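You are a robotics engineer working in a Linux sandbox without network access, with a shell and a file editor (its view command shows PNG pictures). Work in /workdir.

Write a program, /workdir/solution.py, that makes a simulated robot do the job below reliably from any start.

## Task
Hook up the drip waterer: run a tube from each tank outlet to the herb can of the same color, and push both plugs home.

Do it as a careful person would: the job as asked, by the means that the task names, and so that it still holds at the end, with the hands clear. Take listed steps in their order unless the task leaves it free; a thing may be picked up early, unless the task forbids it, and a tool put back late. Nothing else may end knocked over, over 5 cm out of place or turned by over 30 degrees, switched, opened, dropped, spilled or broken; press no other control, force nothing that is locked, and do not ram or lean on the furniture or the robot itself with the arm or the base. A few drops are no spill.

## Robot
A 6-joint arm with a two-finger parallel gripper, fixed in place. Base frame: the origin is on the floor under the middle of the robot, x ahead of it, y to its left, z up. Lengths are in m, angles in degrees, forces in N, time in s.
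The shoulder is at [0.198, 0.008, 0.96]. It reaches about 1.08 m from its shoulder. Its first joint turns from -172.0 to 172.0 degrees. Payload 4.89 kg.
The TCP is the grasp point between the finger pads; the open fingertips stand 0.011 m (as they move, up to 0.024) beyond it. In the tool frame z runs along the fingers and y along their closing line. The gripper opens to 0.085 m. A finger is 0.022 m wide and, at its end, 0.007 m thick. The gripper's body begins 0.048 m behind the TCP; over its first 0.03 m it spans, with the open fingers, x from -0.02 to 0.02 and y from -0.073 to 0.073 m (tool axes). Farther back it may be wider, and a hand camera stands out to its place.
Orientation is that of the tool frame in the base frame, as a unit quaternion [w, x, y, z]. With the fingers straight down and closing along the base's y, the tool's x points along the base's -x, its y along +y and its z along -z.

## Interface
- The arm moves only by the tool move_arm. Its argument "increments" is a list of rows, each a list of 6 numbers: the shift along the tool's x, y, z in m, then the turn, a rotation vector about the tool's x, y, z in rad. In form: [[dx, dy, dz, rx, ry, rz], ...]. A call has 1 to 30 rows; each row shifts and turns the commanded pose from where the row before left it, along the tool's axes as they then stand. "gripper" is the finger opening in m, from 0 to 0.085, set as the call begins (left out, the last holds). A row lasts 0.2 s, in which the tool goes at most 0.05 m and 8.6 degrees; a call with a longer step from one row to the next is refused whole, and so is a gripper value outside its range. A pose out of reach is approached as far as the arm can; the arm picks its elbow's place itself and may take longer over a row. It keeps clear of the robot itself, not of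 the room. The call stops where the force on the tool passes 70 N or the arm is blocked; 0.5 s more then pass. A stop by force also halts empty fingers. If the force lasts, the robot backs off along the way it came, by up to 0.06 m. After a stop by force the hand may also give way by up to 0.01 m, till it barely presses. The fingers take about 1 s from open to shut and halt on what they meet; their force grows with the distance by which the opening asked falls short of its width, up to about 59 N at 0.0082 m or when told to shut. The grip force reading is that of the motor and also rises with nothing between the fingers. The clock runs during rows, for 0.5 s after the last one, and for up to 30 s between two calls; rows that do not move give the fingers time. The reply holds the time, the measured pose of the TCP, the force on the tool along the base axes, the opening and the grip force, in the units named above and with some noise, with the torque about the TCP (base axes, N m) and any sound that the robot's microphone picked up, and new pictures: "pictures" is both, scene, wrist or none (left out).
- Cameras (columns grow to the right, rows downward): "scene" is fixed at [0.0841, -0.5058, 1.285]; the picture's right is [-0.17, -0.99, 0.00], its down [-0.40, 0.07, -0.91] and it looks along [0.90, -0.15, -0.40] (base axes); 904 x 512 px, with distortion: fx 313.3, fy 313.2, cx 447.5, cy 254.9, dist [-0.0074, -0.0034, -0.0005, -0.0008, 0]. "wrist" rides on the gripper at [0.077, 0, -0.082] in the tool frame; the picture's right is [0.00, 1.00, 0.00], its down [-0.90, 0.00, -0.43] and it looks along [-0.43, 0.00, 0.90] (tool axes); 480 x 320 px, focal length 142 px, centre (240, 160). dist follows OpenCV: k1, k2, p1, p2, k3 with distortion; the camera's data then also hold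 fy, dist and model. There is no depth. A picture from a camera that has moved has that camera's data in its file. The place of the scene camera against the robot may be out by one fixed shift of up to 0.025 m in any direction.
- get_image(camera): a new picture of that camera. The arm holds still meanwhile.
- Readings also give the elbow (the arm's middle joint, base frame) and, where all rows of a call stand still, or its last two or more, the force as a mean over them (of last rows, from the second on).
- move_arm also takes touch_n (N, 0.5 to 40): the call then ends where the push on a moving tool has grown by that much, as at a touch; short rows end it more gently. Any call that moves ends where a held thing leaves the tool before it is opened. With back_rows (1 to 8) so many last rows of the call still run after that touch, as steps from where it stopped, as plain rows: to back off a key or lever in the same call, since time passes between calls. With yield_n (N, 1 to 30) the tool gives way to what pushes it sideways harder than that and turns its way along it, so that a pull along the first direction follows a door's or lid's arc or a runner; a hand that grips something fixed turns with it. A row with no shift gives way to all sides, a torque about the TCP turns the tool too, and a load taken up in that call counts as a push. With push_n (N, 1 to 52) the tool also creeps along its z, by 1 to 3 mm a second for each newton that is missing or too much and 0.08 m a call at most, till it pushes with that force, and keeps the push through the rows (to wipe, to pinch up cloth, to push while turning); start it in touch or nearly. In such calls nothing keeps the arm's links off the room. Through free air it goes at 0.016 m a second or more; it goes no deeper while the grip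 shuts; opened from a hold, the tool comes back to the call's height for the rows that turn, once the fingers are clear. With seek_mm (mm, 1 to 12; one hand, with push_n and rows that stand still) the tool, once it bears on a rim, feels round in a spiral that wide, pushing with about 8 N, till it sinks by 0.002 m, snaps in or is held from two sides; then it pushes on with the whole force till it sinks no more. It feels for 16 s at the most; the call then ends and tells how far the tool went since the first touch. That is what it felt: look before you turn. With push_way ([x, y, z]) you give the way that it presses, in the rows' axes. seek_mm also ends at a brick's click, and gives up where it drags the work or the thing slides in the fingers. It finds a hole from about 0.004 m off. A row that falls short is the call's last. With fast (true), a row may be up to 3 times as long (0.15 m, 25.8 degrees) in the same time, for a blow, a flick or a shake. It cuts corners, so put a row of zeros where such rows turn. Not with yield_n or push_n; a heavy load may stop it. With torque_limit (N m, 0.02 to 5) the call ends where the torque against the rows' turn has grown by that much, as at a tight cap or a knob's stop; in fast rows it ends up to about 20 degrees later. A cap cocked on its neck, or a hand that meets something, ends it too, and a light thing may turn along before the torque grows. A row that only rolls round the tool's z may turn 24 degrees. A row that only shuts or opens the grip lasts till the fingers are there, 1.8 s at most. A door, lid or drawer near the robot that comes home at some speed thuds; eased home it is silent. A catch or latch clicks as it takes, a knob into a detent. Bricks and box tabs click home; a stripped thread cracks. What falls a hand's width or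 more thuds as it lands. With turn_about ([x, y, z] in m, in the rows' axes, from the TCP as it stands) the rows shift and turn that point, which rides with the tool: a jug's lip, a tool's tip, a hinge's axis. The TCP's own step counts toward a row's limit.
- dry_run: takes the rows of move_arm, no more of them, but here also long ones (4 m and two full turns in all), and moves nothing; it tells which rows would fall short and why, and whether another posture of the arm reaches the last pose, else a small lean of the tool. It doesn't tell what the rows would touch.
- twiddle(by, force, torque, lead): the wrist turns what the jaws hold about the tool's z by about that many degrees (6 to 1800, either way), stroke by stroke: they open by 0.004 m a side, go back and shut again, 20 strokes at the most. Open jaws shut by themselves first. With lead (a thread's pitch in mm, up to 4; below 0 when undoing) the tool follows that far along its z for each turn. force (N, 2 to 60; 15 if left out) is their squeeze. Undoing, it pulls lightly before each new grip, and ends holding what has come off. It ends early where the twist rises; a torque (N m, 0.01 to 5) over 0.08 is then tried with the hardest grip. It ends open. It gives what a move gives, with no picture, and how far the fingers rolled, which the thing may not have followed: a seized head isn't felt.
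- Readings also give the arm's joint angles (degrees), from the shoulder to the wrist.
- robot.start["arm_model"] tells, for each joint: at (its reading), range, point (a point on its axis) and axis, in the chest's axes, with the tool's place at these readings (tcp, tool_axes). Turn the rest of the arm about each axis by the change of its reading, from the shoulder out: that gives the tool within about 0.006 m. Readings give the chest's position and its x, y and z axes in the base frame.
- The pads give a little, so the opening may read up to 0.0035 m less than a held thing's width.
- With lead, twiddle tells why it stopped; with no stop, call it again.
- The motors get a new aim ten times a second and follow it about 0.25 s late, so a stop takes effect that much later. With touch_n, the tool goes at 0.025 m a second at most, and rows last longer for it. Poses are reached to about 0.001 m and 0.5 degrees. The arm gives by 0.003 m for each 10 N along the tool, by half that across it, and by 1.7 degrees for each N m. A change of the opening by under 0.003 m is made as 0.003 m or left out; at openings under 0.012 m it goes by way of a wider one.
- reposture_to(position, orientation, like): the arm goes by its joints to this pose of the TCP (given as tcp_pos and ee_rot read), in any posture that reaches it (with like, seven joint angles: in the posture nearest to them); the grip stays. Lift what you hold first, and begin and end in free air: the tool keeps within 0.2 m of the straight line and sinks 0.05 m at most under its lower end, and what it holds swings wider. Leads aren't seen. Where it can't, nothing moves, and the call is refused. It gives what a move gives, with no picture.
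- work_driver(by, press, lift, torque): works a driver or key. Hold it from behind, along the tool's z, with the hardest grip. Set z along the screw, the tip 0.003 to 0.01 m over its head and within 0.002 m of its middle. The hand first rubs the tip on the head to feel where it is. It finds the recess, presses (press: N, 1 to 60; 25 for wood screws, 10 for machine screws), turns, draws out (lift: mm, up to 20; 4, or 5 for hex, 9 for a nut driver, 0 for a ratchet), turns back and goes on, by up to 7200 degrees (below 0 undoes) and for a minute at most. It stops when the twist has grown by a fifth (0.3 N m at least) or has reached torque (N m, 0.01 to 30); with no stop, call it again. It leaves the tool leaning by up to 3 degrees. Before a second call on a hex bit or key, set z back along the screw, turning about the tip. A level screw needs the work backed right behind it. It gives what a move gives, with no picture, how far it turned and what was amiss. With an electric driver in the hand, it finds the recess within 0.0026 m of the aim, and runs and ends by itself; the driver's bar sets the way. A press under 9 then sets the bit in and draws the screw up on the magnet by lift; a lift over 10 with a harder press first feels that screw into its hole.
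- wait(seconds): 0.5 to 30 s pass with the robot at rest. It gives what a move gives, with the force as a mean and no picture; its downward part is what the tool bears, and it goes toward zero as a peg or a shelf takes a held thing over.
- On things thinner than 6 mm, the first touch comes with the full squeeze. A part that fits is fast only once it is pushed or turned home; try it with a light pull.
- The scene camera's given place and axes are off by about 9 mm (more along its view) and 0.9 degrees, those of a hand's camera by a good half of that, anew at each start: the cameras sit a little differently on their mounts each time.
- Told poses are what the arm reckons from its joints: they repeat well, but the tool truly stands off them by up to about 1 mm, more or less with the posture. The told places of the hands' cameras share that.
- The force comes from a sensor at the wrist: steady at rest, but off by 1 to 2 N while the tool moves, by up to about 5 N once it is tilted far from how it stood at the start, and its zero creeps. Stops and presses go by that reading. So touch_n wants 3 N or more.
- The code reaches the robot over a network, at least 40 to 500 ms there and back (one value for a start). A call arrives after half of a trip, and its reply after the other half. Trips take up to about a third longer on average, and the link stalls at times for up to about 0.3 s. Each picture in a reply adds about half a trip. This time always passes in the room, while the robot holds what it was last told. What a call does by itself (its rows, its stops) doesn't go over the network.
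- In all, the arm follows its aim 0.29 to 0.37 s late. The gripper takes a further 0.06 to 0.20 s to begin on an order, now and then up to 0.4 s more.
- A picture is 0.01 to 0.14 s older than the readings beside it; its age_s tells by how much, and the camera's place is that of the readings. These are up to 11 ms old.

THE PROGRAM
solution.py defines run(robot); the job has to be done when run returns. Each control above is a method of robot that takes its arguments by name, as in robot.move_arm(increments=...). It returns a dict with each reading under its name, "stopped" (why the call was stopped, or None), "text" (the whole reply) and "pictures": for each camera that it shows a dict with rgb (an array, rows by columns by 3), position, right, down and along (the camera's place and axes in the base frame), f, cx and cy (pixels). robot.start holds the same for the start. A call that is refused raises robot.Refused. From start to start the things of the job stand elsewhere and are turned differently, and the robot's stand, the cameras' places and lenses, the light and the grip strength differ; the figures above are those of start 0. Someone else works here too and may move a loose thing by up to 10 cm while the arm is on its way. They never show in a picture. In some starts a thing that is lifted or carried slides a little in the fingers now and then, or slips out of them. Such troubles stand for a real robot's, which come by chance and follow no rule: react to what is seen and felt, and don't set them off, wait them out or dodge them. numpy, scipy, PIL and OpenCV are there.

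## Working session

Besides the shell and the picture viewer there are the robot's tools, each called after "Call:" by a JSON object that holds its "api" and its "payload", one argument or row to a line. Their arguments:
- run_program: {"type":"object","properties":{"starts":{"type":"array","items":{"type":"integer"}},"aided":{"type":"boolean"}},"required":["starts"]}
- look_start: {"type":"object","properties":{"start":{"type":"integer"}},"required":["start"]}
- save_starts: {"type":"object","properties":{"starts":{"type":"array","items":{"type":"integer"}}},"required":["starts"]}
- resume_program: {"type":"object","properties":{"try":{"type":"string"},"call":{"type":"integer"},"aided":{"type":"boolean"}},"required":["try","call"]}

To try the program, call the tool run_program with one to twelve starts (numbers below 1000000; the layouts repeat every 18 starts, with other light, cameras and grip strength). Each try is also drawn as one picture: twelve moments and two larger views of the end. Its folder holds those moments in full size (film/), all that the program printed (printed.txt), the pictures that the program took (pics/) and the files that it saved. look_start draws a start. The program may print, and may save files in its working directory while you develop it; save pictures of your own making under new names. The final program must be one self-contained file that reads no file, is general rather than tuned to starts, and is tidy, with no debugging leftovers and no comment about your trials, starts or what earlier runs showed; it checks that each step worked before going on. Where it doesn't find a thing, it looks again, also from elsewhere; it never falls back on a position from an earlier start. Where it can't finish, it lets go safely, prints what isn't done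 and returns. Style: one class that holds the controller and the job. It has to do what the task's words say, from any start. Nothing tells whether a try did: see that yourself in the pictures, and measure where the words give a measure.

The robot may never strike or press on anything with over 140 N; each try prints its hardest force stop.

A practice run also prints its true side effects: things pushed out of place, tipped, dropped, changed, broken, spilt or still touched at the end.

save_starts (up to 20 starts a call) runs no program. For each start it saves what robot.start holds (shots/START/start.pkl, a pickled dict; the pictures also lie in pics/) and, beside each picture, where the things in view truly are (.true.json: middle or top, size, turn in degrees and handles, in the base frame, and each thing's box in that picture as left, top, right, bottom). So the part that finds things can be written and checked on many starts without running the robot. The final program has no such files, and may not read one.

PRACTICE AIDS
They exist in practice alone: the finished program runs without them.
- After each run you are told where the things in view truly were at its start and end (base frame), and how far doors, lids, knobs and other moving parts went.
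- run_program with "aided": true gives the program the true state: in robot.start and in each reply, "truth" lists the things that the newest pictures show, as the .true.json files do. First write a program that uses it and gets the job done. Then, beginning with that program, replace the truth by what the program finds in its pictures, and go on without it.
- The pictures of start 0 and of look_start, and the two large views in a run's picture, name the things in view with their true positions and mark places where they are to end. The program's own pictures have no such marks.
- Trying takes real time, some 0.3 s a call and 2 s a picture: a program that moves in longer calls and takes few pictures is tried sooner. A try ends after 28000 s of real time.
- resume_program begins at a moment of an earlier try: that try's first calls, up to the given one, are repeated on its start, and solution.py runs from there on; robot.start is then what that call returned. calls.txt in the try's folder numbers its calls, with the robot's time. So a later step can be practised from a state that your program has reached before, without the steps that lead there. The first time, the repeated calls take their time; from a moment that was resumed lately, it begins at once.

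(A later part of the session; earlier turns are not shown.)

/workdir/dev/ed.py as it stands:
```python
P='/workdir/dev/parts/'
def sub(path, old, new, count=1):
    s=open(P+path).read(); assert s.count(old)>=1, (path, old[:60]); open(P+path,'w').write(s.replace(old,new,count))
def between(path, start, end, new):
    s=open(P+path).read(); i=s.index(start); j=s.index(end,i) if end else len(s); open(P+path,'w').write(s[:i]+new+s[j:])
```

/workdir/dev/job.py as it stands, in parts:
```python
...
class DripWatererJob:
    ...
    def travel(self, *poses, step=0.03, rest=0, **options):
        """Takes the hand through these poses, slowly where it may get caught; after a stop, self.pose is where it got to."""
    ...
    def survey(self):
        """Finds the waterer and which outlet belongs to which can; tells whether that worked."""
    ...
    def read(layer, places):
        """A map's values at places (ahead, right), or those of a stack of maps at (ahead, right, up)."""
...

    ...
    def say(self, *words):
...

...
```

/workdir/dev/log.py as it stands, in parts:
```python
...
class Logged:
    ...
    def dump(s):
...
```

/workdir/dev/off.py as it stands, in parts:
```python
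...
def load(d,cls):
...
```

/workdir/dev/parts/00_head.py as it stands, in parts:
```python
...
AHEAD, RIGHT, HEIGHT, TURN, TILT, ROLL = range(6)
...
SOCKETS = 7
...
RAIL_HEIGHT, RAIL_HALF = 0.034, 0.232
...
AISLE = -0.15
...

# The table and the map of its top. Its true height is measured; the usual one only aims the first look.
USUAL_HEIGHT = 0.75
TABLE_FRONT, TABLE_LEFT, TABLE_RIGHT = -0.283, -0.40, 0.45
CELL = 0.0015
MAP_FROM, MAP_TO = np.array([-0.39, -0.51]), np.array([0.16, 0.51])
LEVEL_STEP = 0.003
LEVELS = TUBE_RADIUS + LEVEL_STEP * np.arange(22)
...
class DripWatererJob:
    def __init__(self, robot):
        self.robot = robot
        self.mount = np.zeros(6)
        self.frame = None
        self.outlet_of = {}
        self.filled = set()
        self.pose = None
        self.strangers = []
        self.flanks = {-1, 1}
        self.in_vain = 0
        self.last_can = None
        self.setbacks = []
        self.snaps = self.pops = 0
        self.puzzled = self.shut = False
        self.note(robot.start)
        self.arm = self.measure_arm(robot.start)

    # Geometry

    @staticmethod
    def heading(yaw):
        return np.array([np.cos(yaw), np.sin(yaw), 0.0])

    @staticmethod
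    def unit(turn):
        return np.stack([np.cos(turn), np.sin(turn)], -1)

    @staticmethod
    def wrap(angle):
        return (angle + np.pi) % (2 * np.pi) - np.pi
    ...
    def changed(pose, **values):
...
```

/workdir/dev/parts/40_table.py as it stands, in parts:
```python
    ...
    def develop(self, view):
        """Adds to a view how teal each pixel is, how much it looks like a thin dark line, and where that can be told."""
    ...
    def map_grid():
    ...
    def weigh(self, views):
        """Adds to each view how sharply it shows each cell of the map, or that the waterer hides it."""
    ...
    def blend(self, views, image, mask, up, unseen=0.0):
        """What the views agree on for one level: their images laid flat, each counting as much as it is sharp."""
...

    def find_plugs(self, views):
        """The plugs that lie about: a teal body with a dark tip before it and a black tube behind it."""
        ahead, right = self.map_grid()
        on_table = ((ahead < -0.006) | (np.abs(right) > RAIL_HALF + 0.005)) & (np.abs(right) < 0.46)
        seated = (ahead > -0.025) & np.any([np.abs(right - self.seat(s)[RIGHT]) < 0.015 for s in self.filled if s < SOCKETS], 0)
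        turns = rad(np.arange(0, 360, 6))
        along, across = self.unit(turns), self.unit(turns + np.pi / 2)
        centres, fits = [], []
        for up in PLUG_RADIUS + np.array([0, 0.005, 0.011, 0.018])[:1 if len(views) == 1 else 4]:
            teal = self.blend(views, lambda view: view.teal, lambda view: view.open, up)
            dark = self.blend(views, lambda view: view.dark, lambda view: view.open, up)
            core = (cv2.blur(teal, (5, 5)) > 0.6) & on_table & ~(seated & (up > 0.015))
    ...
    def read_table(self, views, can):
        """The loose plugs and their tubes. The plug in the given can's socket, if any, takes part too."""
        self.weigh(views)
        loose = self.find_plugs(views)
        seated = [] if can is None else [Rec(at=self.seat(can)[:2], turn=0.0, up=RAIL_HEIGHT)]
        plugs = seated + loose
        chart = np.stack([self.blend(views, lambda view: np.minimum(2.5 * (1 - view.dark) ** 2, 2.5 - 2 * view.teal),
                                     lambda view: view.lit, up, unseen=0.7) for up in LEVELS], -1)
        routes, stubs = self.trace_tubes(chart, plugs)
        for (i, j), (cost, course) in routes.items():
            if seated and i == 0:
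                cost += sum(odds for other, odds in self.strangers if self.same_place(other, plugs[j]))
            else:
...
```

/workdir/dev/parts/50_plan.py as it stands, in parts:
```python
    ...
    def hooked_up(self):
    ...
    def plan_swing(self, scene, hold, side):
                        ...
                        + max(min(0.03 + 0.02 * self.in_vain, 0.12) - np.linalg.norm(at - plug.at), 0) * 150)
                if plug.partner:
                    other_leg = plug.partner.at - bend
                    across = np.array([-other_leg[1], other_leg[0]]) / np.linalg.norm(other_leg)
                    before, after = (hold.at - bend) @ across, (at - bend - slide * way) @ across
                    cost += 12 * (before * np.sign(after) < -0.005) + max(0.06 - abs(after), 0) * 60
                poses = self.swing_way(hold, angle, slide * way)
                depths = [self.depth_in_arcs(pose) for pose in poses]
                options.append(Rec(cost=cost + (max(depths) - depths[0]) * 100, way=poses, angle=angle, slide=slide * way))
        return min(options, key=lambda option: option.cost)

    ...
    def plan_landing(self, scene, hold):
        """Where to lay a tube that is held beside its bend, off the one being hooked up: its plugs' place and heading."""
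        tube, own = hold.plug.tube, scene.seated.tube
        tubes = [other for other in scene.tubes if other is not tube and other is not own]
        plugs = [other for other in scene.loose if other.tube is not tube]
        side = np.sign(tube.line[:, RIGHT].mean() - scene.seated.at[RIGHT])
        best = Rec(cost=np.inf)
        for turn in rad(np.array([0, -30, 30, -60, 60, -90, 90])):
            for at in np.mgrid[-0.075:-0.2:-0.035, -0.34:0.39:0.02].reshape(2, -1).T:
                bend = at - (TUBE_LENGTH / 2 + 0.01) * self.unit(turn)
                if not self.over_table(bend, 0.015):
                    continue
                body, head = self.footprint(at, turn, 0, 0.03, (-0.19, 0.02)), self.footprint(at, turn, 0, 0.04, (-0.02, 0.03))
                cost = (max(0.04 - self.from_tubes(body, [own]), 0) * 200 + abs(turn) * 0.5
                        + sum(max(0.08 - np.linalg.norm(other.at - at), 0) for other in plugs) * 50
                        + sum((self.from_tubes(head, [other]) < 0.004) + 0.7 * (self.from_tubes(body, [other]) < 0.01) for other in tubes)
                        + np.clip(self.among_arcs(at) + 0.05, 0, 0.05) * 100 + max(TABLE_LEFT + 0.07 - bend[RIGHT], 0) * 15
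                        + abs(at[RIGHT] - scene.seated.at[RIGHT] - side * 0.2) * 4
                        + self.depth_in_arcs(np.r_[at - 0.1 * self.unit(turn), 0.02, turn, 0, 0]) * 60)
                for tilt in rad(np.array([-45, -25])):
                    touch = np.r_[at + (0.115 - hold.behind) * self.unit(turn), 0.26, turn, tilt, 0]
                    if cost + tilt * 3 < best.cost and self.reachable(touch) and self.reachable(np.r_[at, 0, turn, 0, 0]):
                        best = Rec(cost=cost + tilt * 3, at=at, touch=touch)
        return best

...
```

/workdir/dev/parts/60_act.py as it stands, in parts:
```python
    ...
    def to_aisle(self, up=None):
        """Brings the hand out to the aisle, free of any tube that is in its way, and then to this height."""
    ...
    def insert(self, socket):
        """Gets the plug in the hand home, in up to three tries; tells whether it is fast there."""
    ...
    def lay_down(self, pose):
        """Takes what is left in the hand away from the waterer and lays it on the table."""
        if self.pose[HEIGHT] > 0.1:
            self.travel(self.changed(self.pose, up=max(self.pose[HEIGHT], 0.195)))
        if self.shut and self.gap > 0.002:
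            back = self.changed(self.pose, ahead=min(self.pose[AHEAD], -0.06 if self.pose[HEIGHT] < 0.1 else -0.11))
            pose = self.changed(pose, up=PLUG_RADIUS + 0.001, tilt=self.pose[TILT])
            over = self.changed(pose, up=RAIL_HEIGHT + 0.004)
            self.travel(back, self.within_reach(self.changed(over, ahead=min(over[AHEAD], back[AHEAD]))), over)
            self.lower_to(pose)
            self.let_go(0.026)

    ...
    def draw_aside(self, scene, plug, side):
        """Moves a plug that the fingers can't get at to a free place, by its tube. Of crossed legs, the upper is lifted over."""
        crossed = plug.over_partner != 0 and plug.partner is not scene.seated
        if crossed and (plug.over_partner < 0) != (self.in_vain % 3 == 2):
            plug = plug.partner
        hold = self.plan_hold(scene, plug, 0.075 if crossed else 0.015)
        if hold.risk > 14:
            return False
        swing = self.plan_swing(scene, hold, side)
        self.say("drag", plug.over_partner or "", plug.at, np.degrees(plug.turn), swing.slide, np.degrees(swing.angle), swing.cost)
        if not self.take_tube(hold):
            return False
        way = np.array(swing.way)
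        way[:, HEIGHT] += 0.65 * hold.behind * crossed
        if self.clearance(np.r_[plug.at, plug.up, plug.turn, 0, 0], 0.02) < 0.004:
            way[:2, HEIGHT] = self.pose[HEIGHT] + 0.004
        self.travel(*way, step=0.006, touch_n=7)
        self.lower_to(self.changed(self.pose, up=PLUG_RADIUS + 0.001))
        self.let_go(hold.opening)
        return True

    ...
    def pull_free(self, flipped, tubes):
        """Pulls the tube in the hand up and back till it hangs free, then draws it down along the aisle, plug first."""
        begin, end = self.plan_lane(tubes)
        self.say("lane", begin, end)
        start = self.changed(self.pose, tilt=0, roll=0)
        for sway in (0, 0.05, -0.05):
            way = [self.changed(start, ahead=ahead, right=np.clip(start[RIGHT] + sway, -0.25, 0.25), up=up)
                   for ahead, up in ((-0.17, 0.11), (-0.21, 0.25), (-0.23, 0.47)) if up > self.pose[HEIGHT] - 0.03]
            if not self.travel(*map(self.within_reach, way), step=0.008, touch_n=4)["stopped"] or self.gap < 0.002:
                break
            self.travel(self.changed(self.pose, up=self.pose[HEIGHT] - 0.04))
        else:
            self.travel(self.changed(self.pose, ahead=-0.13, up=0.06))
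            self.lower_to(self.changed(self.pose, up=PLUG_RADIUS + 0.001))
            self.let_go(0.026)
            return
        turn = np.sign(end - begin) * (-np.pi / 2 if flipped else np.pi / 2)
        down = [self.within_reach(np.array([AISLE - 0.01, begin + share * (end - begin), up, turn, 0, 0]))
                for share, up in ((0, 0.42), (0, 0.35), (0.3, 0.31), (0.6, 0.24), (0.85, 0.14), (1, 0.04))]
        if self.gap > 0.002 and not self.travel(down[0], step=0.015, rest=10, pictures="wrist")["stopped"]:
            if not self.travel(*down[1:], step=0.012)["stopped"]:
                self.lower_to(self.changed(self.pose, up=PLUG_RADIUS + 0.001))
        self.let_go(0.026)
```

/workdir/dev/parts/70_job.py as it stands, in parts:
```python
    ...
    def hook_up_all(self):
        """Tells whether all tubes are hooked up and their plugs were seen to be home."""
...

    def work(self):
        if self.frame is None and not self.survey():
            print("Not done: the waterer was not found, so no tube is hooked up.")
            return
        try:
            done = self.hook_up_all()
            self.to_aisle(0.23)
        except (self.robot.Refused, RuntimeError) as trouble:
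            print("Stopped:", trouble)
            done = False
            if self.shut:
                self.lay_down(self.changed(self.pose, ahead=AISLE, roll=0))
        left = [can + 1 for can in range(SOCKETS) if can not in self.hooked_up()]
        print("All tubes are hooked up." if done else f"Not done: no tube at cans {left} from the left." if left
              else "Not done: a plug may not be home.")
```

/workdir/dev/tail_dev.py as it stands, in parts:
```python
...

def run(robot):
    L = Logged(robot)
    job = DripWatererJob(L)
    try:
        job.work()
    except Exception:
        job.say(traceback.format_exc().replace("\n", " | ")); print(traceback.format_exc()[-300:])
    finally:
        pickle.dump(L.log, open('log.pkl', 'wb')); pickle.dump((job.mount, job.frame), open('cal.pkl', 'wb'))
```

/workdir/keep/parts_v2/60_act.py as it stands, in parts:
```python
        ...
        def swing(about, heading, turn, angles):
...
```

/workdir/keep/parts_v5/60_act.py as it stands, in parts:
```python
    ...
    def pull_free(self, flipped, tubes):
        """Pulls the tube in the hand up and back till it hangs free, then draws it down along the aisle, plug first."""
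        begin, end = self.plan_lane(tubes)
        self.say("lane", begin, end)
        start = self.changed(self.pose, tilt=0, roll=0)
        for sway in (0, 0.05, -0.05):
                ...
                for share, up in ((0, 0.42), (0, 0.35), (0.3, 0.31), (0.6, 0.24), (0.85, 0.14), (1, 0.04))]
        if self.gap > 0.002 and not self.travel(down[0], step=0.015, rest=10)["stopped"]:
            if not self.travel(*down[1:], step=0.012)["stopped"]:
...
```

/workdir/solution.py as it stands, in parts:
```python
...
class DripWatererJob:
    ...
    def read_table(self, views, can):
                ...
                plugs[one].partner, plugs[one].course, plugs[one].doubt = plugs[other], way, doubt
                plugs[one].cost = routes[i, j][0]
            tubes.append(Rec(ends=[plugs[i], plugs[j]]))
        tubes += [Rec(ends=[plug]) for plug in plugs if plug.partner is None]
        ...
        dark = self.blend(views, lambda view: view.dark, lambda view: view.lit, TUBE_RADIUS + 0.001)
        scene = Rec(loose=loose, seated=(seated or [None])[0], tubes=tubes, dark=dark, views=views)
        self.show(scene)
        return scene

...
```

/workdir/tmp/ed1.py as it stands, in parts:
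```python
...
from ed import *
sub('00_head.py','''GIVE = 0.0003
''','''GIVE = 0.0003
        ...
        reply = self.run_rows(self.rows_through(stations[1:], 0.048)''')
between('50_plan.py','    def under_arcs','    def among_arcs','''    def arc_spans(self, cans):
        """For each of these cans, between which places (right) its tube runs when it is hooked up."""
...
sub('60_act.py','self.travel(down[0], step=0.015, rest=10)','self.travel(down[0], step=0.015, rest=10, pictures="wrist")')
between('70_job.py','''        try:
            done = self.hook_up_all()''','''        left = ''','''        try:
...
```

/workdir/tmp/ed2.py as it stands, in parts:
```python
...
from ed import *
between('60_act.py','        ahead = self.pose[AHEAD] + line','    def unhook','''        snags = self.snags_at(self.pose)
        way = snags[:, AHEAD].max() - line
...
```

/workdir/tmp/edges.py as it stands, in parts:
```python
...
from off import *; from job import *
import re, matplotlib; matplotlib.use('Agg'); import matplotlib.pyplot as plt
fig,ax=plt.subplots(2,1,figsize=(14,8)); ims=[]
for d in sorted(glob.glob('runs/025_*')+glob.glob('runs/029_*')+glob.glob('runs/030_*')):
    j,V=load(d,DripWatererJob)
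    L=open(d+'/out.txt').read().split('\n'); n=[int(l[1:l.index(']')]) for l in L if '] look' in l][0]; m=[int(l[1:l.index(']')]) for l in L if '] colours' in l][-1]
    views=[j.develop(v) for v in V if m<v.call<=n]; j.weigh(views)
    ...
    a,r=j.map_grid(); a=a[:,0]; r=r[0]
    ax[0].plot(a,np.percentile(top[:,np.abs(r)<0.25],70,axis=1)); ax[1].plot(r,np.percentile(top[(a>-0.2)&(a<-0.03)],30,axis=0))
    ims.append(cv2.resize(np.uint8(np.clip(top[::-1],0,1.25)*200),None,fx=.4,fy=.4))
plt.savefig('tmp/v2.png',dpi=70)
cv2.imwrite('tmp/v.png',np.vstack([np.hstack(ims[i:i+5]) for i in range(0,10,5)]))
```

```bash
cd /workdir && python3 - <<'EOF'
s=open('tmp/edges.py').read()
s=s.replace("import re, matplotlib; matplotlib.use('Agg'); import matplotlib.pyplot as plt\nfig,ax=plt.subplots(2,1,figsize=(14,8)); ims=[]","ims=[]; P=np.full((500,1360,3),255,np.uint8); T=[]\ndef plot(y,row): cv2.polylines(P,[np.int32(np.c_[np.arange(len(y))*2,row*250+245-y*200])],False,(0,0,0),1)")
s=s.replace("ax[0].plot(a,np.percentile(top[:,np.abs(r)<0.25],70,axis=1)); ax[1].plot(r,np.percentile(top[(a>-0.2)&(a<-0.03)],30,axis=0))","plot(np.percentile(top[:,np.abs(r)<0.25],70,axis=1),0); plot(np.percentile(top[(a>-0.2)&(a<-0.03)],30,axis=0),1); T.append((d,top))")
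s=s.replace("plt.savefig('tmp/v2.png',dpi=70)","pickle.dump(T,open('tmp/tops.pkl','wb'))")
s=s.replace("cv2.imwrite('tmp/v.png',np.vstack([np.hstack(ims[i:i+5]) for i in range(0,10,5)]))","A=cv2.cvtColor(np.vstack([np.hstack(ims[i:i+5]) for i in range(0,10,5)]),cv2.COLOR_GRAY2BGR); cv2.imwrite('tmp/v.png',np.vstack([A,P[:,:A.shape[1]]]))")
open('tmp/edges.py','w').write(s)
EOF
python3 tmp/edges.py 2>&1 | tail -5
```

```text
(no output)
```

View /workdir/tmp/v.png

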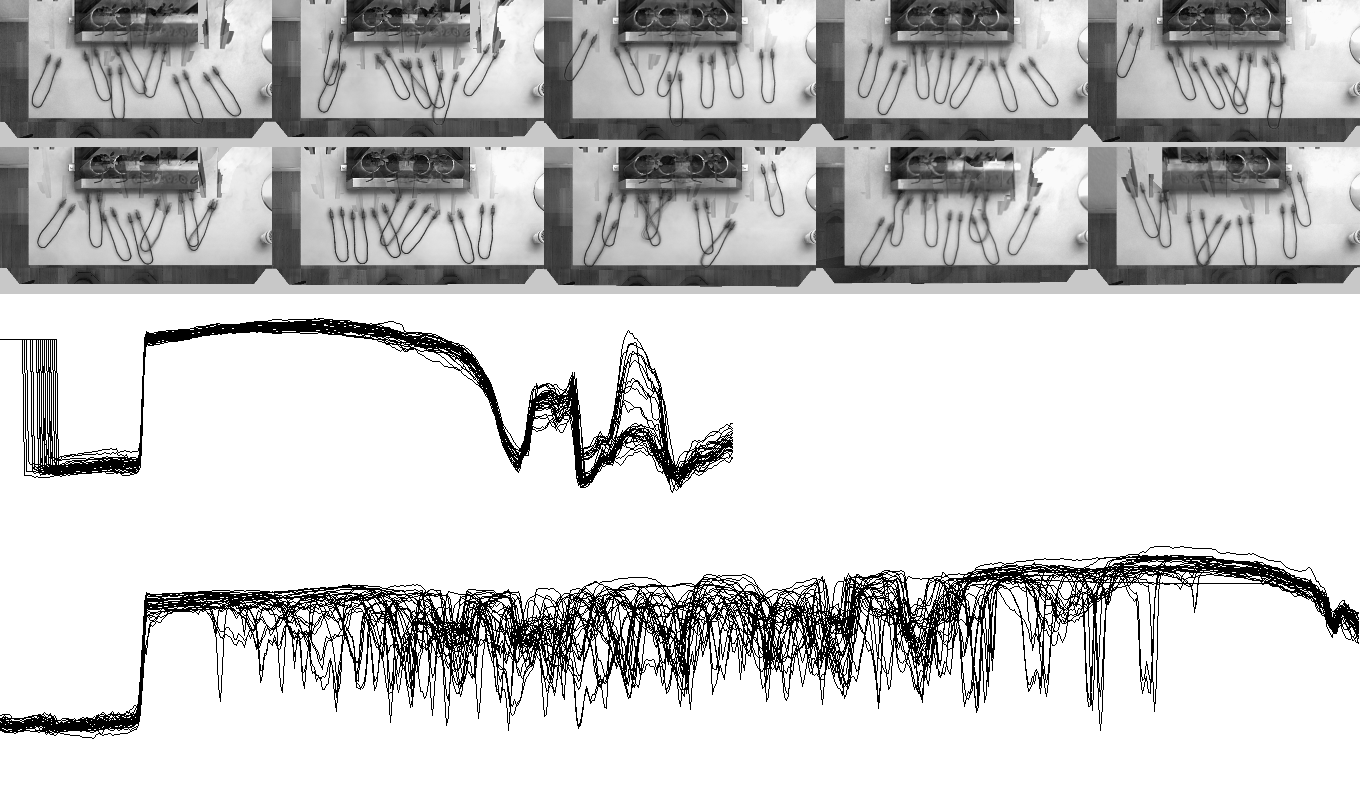

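```bash
cd /workdir && python3 - <<'EOF'
import sys; sys.path.insert(0,'dev')
from ed import *
sub('00_head.py','''# The table and the map of its top. Its true height is measured; the usual one only aims the first look.
USUAL_HEIGHT = 0.75
TABLE_FRONT, TABLE_LEFT, TABLE_RIGHT = -0.283, -0.40, 0.45
CELL = 0.0015
MAP_FROM, MAP_TO = np.array([-0.39, -0.51]), np.array([0.16, 0.51])
''','''# The table and the map of its top. Its true height is measured; the usual one only aims the first look.
USUAL_HEIGHT = 0.75
CELL = 0.0015
MAP_FROM, MAP_TO = np.array([-0.39, -0.51]), np.array([0.16, 0.51])
WORK_HALF = 0.45
''')
sub('00_head.py','''        self.frame = None
''','''        self.frame = self.table = None
''')
sub('40_table.py','''    def find_plugs(self, views):''','''    def measure_table(self, views):
        """Where the table's top ends before the waterer and to its sides."""
        ahead, right = self.map_grid()
        top = ndimage.grey_closing(self.blend(views, lambda view: view.rgb.min(-1), lambda view: view.open, 0.0), size=27)

        def extent(profile, ticks, inside):
            inside = np.searchsorted(ticks, inside)
            zones, _ = ndimage.label(profile >= 0.6 * profile[inside])
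            return ticks[zones == zones[inside]][[0, -1]]

        front, _ = extent(np.median(top[:, np.abs(right[0]) < RAIL_HALF], 1), ahead[:, 0], AISLE)
        sides = extent(np.median(top[(ahead[:, 0] >= front) & (ahead[:, 0] < -0.04)], 0), right[0], 0)
        return Rec(front=front, left=max(sides[0], -WORK_HALF), right=min(sides[1], WORK_HALF))

    def find_plugs(self, views):''')
sub('40_table.py','(np.abs(right) < 0.46)','(np.abs(right) < WORK_HALF + 0.01)')
sub('40_table.py','''        self.weigh(views)
        loose = self.find_plugs(views)''','''        self.weigh(views)
        self.table = self.table or self.measure_table(views)
        loose = self.find_plugs(views)''')
sub('50_plan.py','''    @staticmethod
    def over_table(at, margin):
        return at[AHEAD] > TABLE_FRONT + margin and TABLE_LEFT + margin < at[RIGHT] < TABLE_RIGHT - margin''','''    def over_table(self, at, margin):
        return at[AHEAD] > self.table.front + margin and self.table.left + margin < at[RIGHT] < self.table.right - margin''')
sub('50_plan.py','max(TABLE_LEFT + 0.07','max(self.table.left + 0.07')
sub('60_act.py','np.array([AISLE - 0.01, begin + share * (end - begin), up, turn, 0, 0])','np.array([AISLE + 0.035 * (1 - share), begin + share * (end - begin), up, turn, 0, 0])')
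sub('60_act.py',', step=0.015, rest=10, pictures="wrist")',', step=0.015, rest=10)')
between('70_job.py','    def work(self):',None,'''    def withdraw(self):
        """Lays down what is still in the hand and takes the hand clear of the waterer."""
        try:
            self.lay_down(self.changed(self.pose, ahead=AISLE, roll=0))
            self.to_aisle(0.23)
        except (self.robot.Refused, RuntimeError) as trouble:
            print("The hand is not clear:", trouble)

    def work(self):
        done = False
        try:
            done = (self.frame is not None or self.survey()) and self.hook_up_all()
        except Exception as trouble:
            self.say(traceback.format_exc().replace("\\n", " | "))
            print("Stopped:", trouble)
        if self.pose is not None:
            self.withdraw()
        missing = [can + 1 for can in range(SOCKETS) if can not in self.hooked_up()]
        if done:
            print("All tubes are hooked up.")
        elif self.frame is None:
            print("Not done: the waterer was not found, so no tube is hooked up.")
        elif missing:
            print(f"Not done: cans {missing}, counted from the left, are not hooked up.")
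        else:
            print("Not done: a plug may not be home.")
''')
sub('60_act.py','''        if self.pose[HEIGHT] > 0.1:
            self.travel(self.changed(self.pose, up=max(self.pose[HEIGHT], 0.195)))''','''        if 0.1 < self.pose[HEIGHT] < 0.195:
            self.travel(self.changed(self.pose, up=0.195))''')
EOF
dev/build.sh && cat > tmp/edges2.py <<'EOF'
import sys; sys.path.insert(0,'dev')
from off import *; from job import *
out=[]
for d in sorted(glob.glob('runs/025_*')+glob.glob('runs/029_*')+glob.glob('runs/030_*')):
    j,V=load(d,DripWatererJob)
    L=open(d+'/out.txt').read().split('\n'); n=[int(l[1:l.index(']')]) for l in L if '] look' in l][0]; m=[int(l[1:l.index(']')]) for l in L if '] colours' in l][-1]
    views=[j.develop(v) for v in V if m<v.call<=n]; j.weigh(views)
    t=j.measure_table(views); out.append((t.front,t.left,t.right))
print(np.min(out,0),np.max(out,0))
EOF
python3 tmp/edges2.py
```

```text
[-0.2835 -0.4035  0.45  ] [-0.282 -0.402  0.45 ]
```

```bash
cd /workdir && cat > dev/final.py <<'EOF'
# builds the clean solution from dev/parts
import glob, re, sys, ast
s = "".join(open(f).read() for f in sorted(glob.glob('/workdir/dev/parts/*.py')))
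s = "\n".join(l for l in s.split("\n") if not re.match(r"\s*self\.(say|show|checkpoint)\(", l))
for old, new in (("                plugs[one].cost = routes[i, j][0]\n", ""),
                 ("(self.frame is not None or self.survey())", "self.survey()"),
                 ("        scene = Rec(loose=loose, seated=(seated or [None])[0], tubes=tubes, dark=dark, views=views)\n        return scene\n",
                  "        return Rec(loose=loose, seated=(seated or [None])[0], tubes=tubes, dark=dark, views=views)\n")):
    assert s.count(old) == 1, old
    s = s.replace(old, new)
s = s.rstrip("\n") + "\n\n\ndef run(robot):\n    DripWatererJob(robot).work()\n"
ast.parse(s)
open(sys.argv[1] if len(sys.argv) > 1 else '/workdir/solution.py', 'w').write(s)
EOF
python3 - <<'EOF'
import sys; sys.path.insert(0,'/workdir/dev')
from ed import *
sub('50_plan.py',', way=poses, angle=angle, slide=slide * way))',', way=poses))')
sub('60_act.py','np.degrees(plug.turn), swing.slide, np.degrees(swing.angle), swing.cost','np.degrees(plug.turn), swing.way[-1][:4], swing.cost')
EOF
python3 dev/final.py tmp/final.py; wc tmp/final.py; python3 -m pyflakes tmp/final.py; python3 -m black --version; python3 -m pycodestyle --version; awk 'length>120' tmp/final.py | wc -l; awk 'length>130' tmp/final.py | wc -l; grep -n "\.fit\b" dev/parts/*.py dev/tail_dev.py
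```

```text
 1590 10473 89846 tmp/final.py
63
11
python3.13: No module named pyflakes
python3.13: No module named black
python3.13: No module named pycodestyle
```

```bash
cd /workdir && for f in dev/parts/*.py; do awk -v f=$(basename $f) 'length>120 && $0 !~ /self\.say/ {print f":"NR": "$0}' $f; done
```

```text
10_motion.py:7:         self.force = np.array(reply["force"] if reply.get("stopped") else reply.get("mean force", reply["force"]), float)
10_motion.py:76:         """Takes the hand through these poses, slowly where it may get caught; after a stop, self.pose is where it got to."""
30_survey.py:35:         grid = middle * [1, 1, 0] + height * UP + depth[..., None] * self.heading(yaw) + side[..., None] * self.heading(yaw + np.pi / 2)
30_survey.py:97:                    paint=np.median(cut[(radius > 0.009) & (radius < 0.013)], 0), face=np.median(cut[(radius > 0.016) & (window > 0)], 0))
30_survey.py:111:         """Fits the hand camera's mount and the waterer's place to the rings in these views; gives the misfit in pixels."""
30_survey.py:119:             return np.concatenate([(self.project(view, places[list(rings)], x[:6]) - [r.pixel for r in rings.values()]).ravel()
30_survey.py:137:         paint = np.array([np.median([np.log((ring.paint + 10) / (ring.face + 10)) for ring in rings], 0) for rings in sightings])
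30_survey.py:148:         """Where plugs seem to lie: first by the pictures at the start, then by looking round from where the hand stood."""
30_survey.py:189:             views.append(self.look_from(self.spot(ahead, right + aside / 3, up), self.leaning(facing + rad(turn), rad(tilt))))
30_survey.py:192:         return all(self.adjust(views, reach) < most for reach, most in ((0.012, 3), (0.006, 1), (0.003, 0.5))) and self.match_colours(views)
40_table.py:4:         """Adds to a view how teal each pixel is, how much it looks like a thin dark line, and where that can be told."""
40_table.py:34:         index = (places.reshape(-1, layer.ndim) - np.r_[MAP_FROM, LEVELS[0]][:layer.ndim]) / [CELL, CELL, LEVEL_STEP][:layer.ndim]
40_table.py:45:         return cv2.warpPerspective(image, self.map_to_picture(view, up), size, flags=cv2.INTER_LINEAR | cv2.WARP_INVERSE_MAP)
40_table.py:70:         top = ndimage.grey_closing(self.blend(views, lambda view: view.rgb.min(-1), lambda view: view.open, 0.0), size=27)
40_table.py:85:         seated = (ahead > -0.025) & np.any([np.abs(right - self.seat(s)[RIGHT]) < 0.015 for s in self.filled if s < SOCKETS], 0)
40_table.py:101:                         + 0.35 * mean(dark, (-0.016, -0.019), (-0.002, 0.002)) + 0.3 * mean(dark, (-0.024, -0.029, -0.034, -0.039), (0,))
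40_table.py:103:                         - 0.15 * mean(teal, (-0.006, 0.006), (-0.012, 0.012)) - 0.3 * mean(teal, (-0.017, 0.019), (-0.004, 0.004))
40_table.py:113:             plugs.append(Rec(at=share.sum(1) @ centres / share.sum(), turn=np.arctan2(way[1], way[0]), up=ups[i], fit=fit[i, k]))
40_table.py:127:         bends, climbs = (x.ravel() for x in np.meshgrid(rad(np.array([0, -5, 5, -11, 11, -18, 18, -27, 27])), [0, -0.002, 0.002]))
40_table.py:145:             cells = np.round(state[order, :3] / [CELL, CELL, 0.004]) @ [1e9, 1e6, 1e3] + np.round(state[order, 3] / rad(8)) % 360
40_table.py:152:         """For any two plugs that may share a tube, how unlikely that is and its course; for each plug, its tube's start."""
40_table.py:213:         weights = np.array([self.read(view.sharp, course[:, :2])[:, None] * self.sample(view, world, view.lit).min(1)[:, None]
40_table.py:273:             axes = [[[*(end.at + u * self.unit(end.turn)), end.up] for u in np.arange(0.02, -0.02, -STRIDE)] for end in tube.ends]
40_table.py:278:                     end.over_partner = sum(self.crossings(Rec(line=tube.line[::way][:42]), Rec(line=tube.line[::-way][:42])))
40_table.py:311:             self.puzzled = len(scene.loose) < 2 * SOCKETS - len(self.filled) or any(plug.partner is None for plug in scene.loose)
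40_table.py:314:         self.flanks = {np.sign(plug.at[RIGHT]) for plug in scene.loose if plug.at[AHEAD] > -0.03 and abs(plug.at[RIGHT]) > RAIL_HALF}
40_table.py:342:                 points = (np.array(ends)[:, None, None] * axis + radius * rim @ [side, np.cross(axis, side)]).reshape(-1, 3)
40_table.py:344:                 cv2.fillConvexPoly(outline, cv2.convexHull(np.int32(np.round((flat / cell + [19, 50]) * 16))), paint, shift=4)
50_plan.py:7:         outline = np.array([(FINGER_REACH, -0.011, 0.011, half + FINGER_THICKNESS), (-0.010, -0.011, 0.011, half + 0.014),
50_plan.py:8:                             (-0.028, -0.018, 0.018, half + 0.032), (-0.060, -0.02, 0.02, 0.066), (-0.068, -0.04, 0.095, 0.05),
50_plan.py:37:                 least = min(least, (np.linalg.norm(np.maximum(outside, 0), axis=0) + np.minimum(outside.max(0), 0)).min())
50_plan.py:46:         return at[AHEAD] > self.table.front + margin and self.table.left + margin < at[RIGHT] < self.table.right - margin
50_plan.py:75:         return max([min(at[AHEAD] + 0.085, 0.11 - abs(at[RIGHT] - self.seat(can)[RIGHT])) for can in self.hooked_up()] + [-1.0])
50_plan.py:110:                     cost = risk + abs(tilt - rad(18)) * 3 + abs(roll) * 6 + max(0.012 - room, 0) * 100 + abs(end[ROLL]) * 2
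50_plan.py:135:                 cost = (crowding * 40 + out_of_order * 1.2 + passed * 0.6 + covered * 0.8 + abs(plug.at[RIGHT] - target) * 4
50_plan.py:181:         """The hand's poses as it swings a leg about the tube's bend. It goes a bit farther than the plug, which lags."""
50_plan.py:187:             place = bend + min(2 * share, 1) * slide + np.linalg.norm(arm) * self.unit(np.arctan2(arm[1], arm[0]) + swung)
50_plan.py:208:                 mates = [Rec(at=plug.partner.at + slide * way, turn=plug.partner.turn)] if plug.partner and not anchored else []
50_plan.py:214:                         + max(0.025 - self.clearance(pose, 0.03), 0) * 300 + np.clip(self.among_arcs(at) + 0.025, 0, 0.05) * 150
50_plan.py:216:                         + 20 * (not self.reachable(pose, 0.02)) + 8 * (slide < 0 and not self.over_table(bend + slide * way, -0.02))
50_plan.py:229:         """How to take, beside its bend, a loose tube that lies on the one being hooked up, or else one on top of that."""
50_plan.py:232:         for indirect, tubes in enumerate((own.lies_under, [top for cover in own.lies_under for top in cover.lies_under])):
50_plan.py:241:         """Where to lay a tube that is held beside its bend, off the one being hooked up: its plugs' place and heading."""
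50_plan.py:252:                 body, head = self.footprint(at, turn, 0, 0.03, (-0.19, 0.02)), self.footprint(at, turn, 0, 0.04, (-0.02, 0.03))
50_plan.py:255:                         + sum((self.from_tubes(head, [other]) < 0.004) + 0.7 * (self.from_tubes(body, [other]) < 0.01) for other in tubes)
50_plan.py:256:                         + np.clip(self.among_arcs(at) + 0.05, 0, 0.05) * 100 + max(self.table.left + 0.07 - bend[RIGHT], 0) * 15
50_plan.py:261:                     if cost + tilt * 3 < best.cost and self.reachable(touch) and self.reachable(np.r_[at, 0, turn, 0, 0]):
50_plan.py:275:                     pose = np.r_[plug.at, max(plug.up - 0.003, PLUG_RADIUS), self.wrap(plug.turn + np.pi * flipped), tilt, 0]
60_act.py:4:         """Backs the hand out level from among the arcs, to behind this line; tells whether none of them held it back."""
60_act.py:69:         if view and any(np.linalg.norm(p.at - plug.at) < 0.009 + plug.up - PLUG_RADIUS for p in self.find_plugs([view])):
60_act.py:76:                     if self.holds_plug() and not reply["stopped"] and (not self.depth_in_arcs(self.pose) or self.back_out(-0.11)):
60_act.py:152:             depth = self.pose[AHEAD] - self.seat(socket)[AHEAD] + (self.pos - self.tool_at(self.pose)[0]) @ self.heading(self.frame[3])
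60_act.py:176:         reply = self.run_rows([STILL] * 10, push_n=10, push_way=(self.axes.T @ self.heading(self.frame[3])).tolist(), seek_mm=6)
60_act.py:185:         self.travel(self.changed(self.socket_pose(socket, home[TILT]), ahead=self.seat(socket)[AHEAD] - 0.006), step=0.004, rest=1)
60_act.py:243:         home = next((pose for tilt in (18, 24, 30, 35) if (pose := self.socket_pose(socket, rad(tilt))) is not None), None)
60_act.py:280:         """Moves a plug that the fingers can't get at to a free place, by its tube. Of crossed legs, the upper is lifted over."""
60_act.py:314:                 for back, side, height, lean in ((0, 0.02, 0.27, 1), (0, 0.02, 0.205, 1), (0.005, -0.025, 0.18, 1), (0.03, -0.025, 0.13, 0.9),
60_act.py:315:                                                  (0.07, -0.02, 0.08, 0.6), (0.10, -0.02, 0.035, 0.27), (0.115, -0.02, 0.025, 0))]
60_act.py:340:         down = [self.within_reach(np.array([AISLE + 0.035 * (1 - share), begin + share * (end - begin), up, turn, 0, 0]))
70_job.py:17:                 self.pull_free(pull.flipped, [tube for tube in scene.tubes if all(tube is not plug.tube for plug in astray)])
70_job.py:68:             view = self.view_after(self.travel(self.changed(pose, ahead=min(self.pose[AHEAD], pose[AHEAD])), pose, rest=2,
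70_job.py:77:             out[socket] = np.mean([-fit.offset / fit.way[AHEAD] for fit in seen if fit.score > best - 0.06]) if best > 0.5 else np.inf
70_job.py:82:         """Makes sure that the plugs are home, also the one that was heard to come loose; tells whether nothing was amiss."""
```

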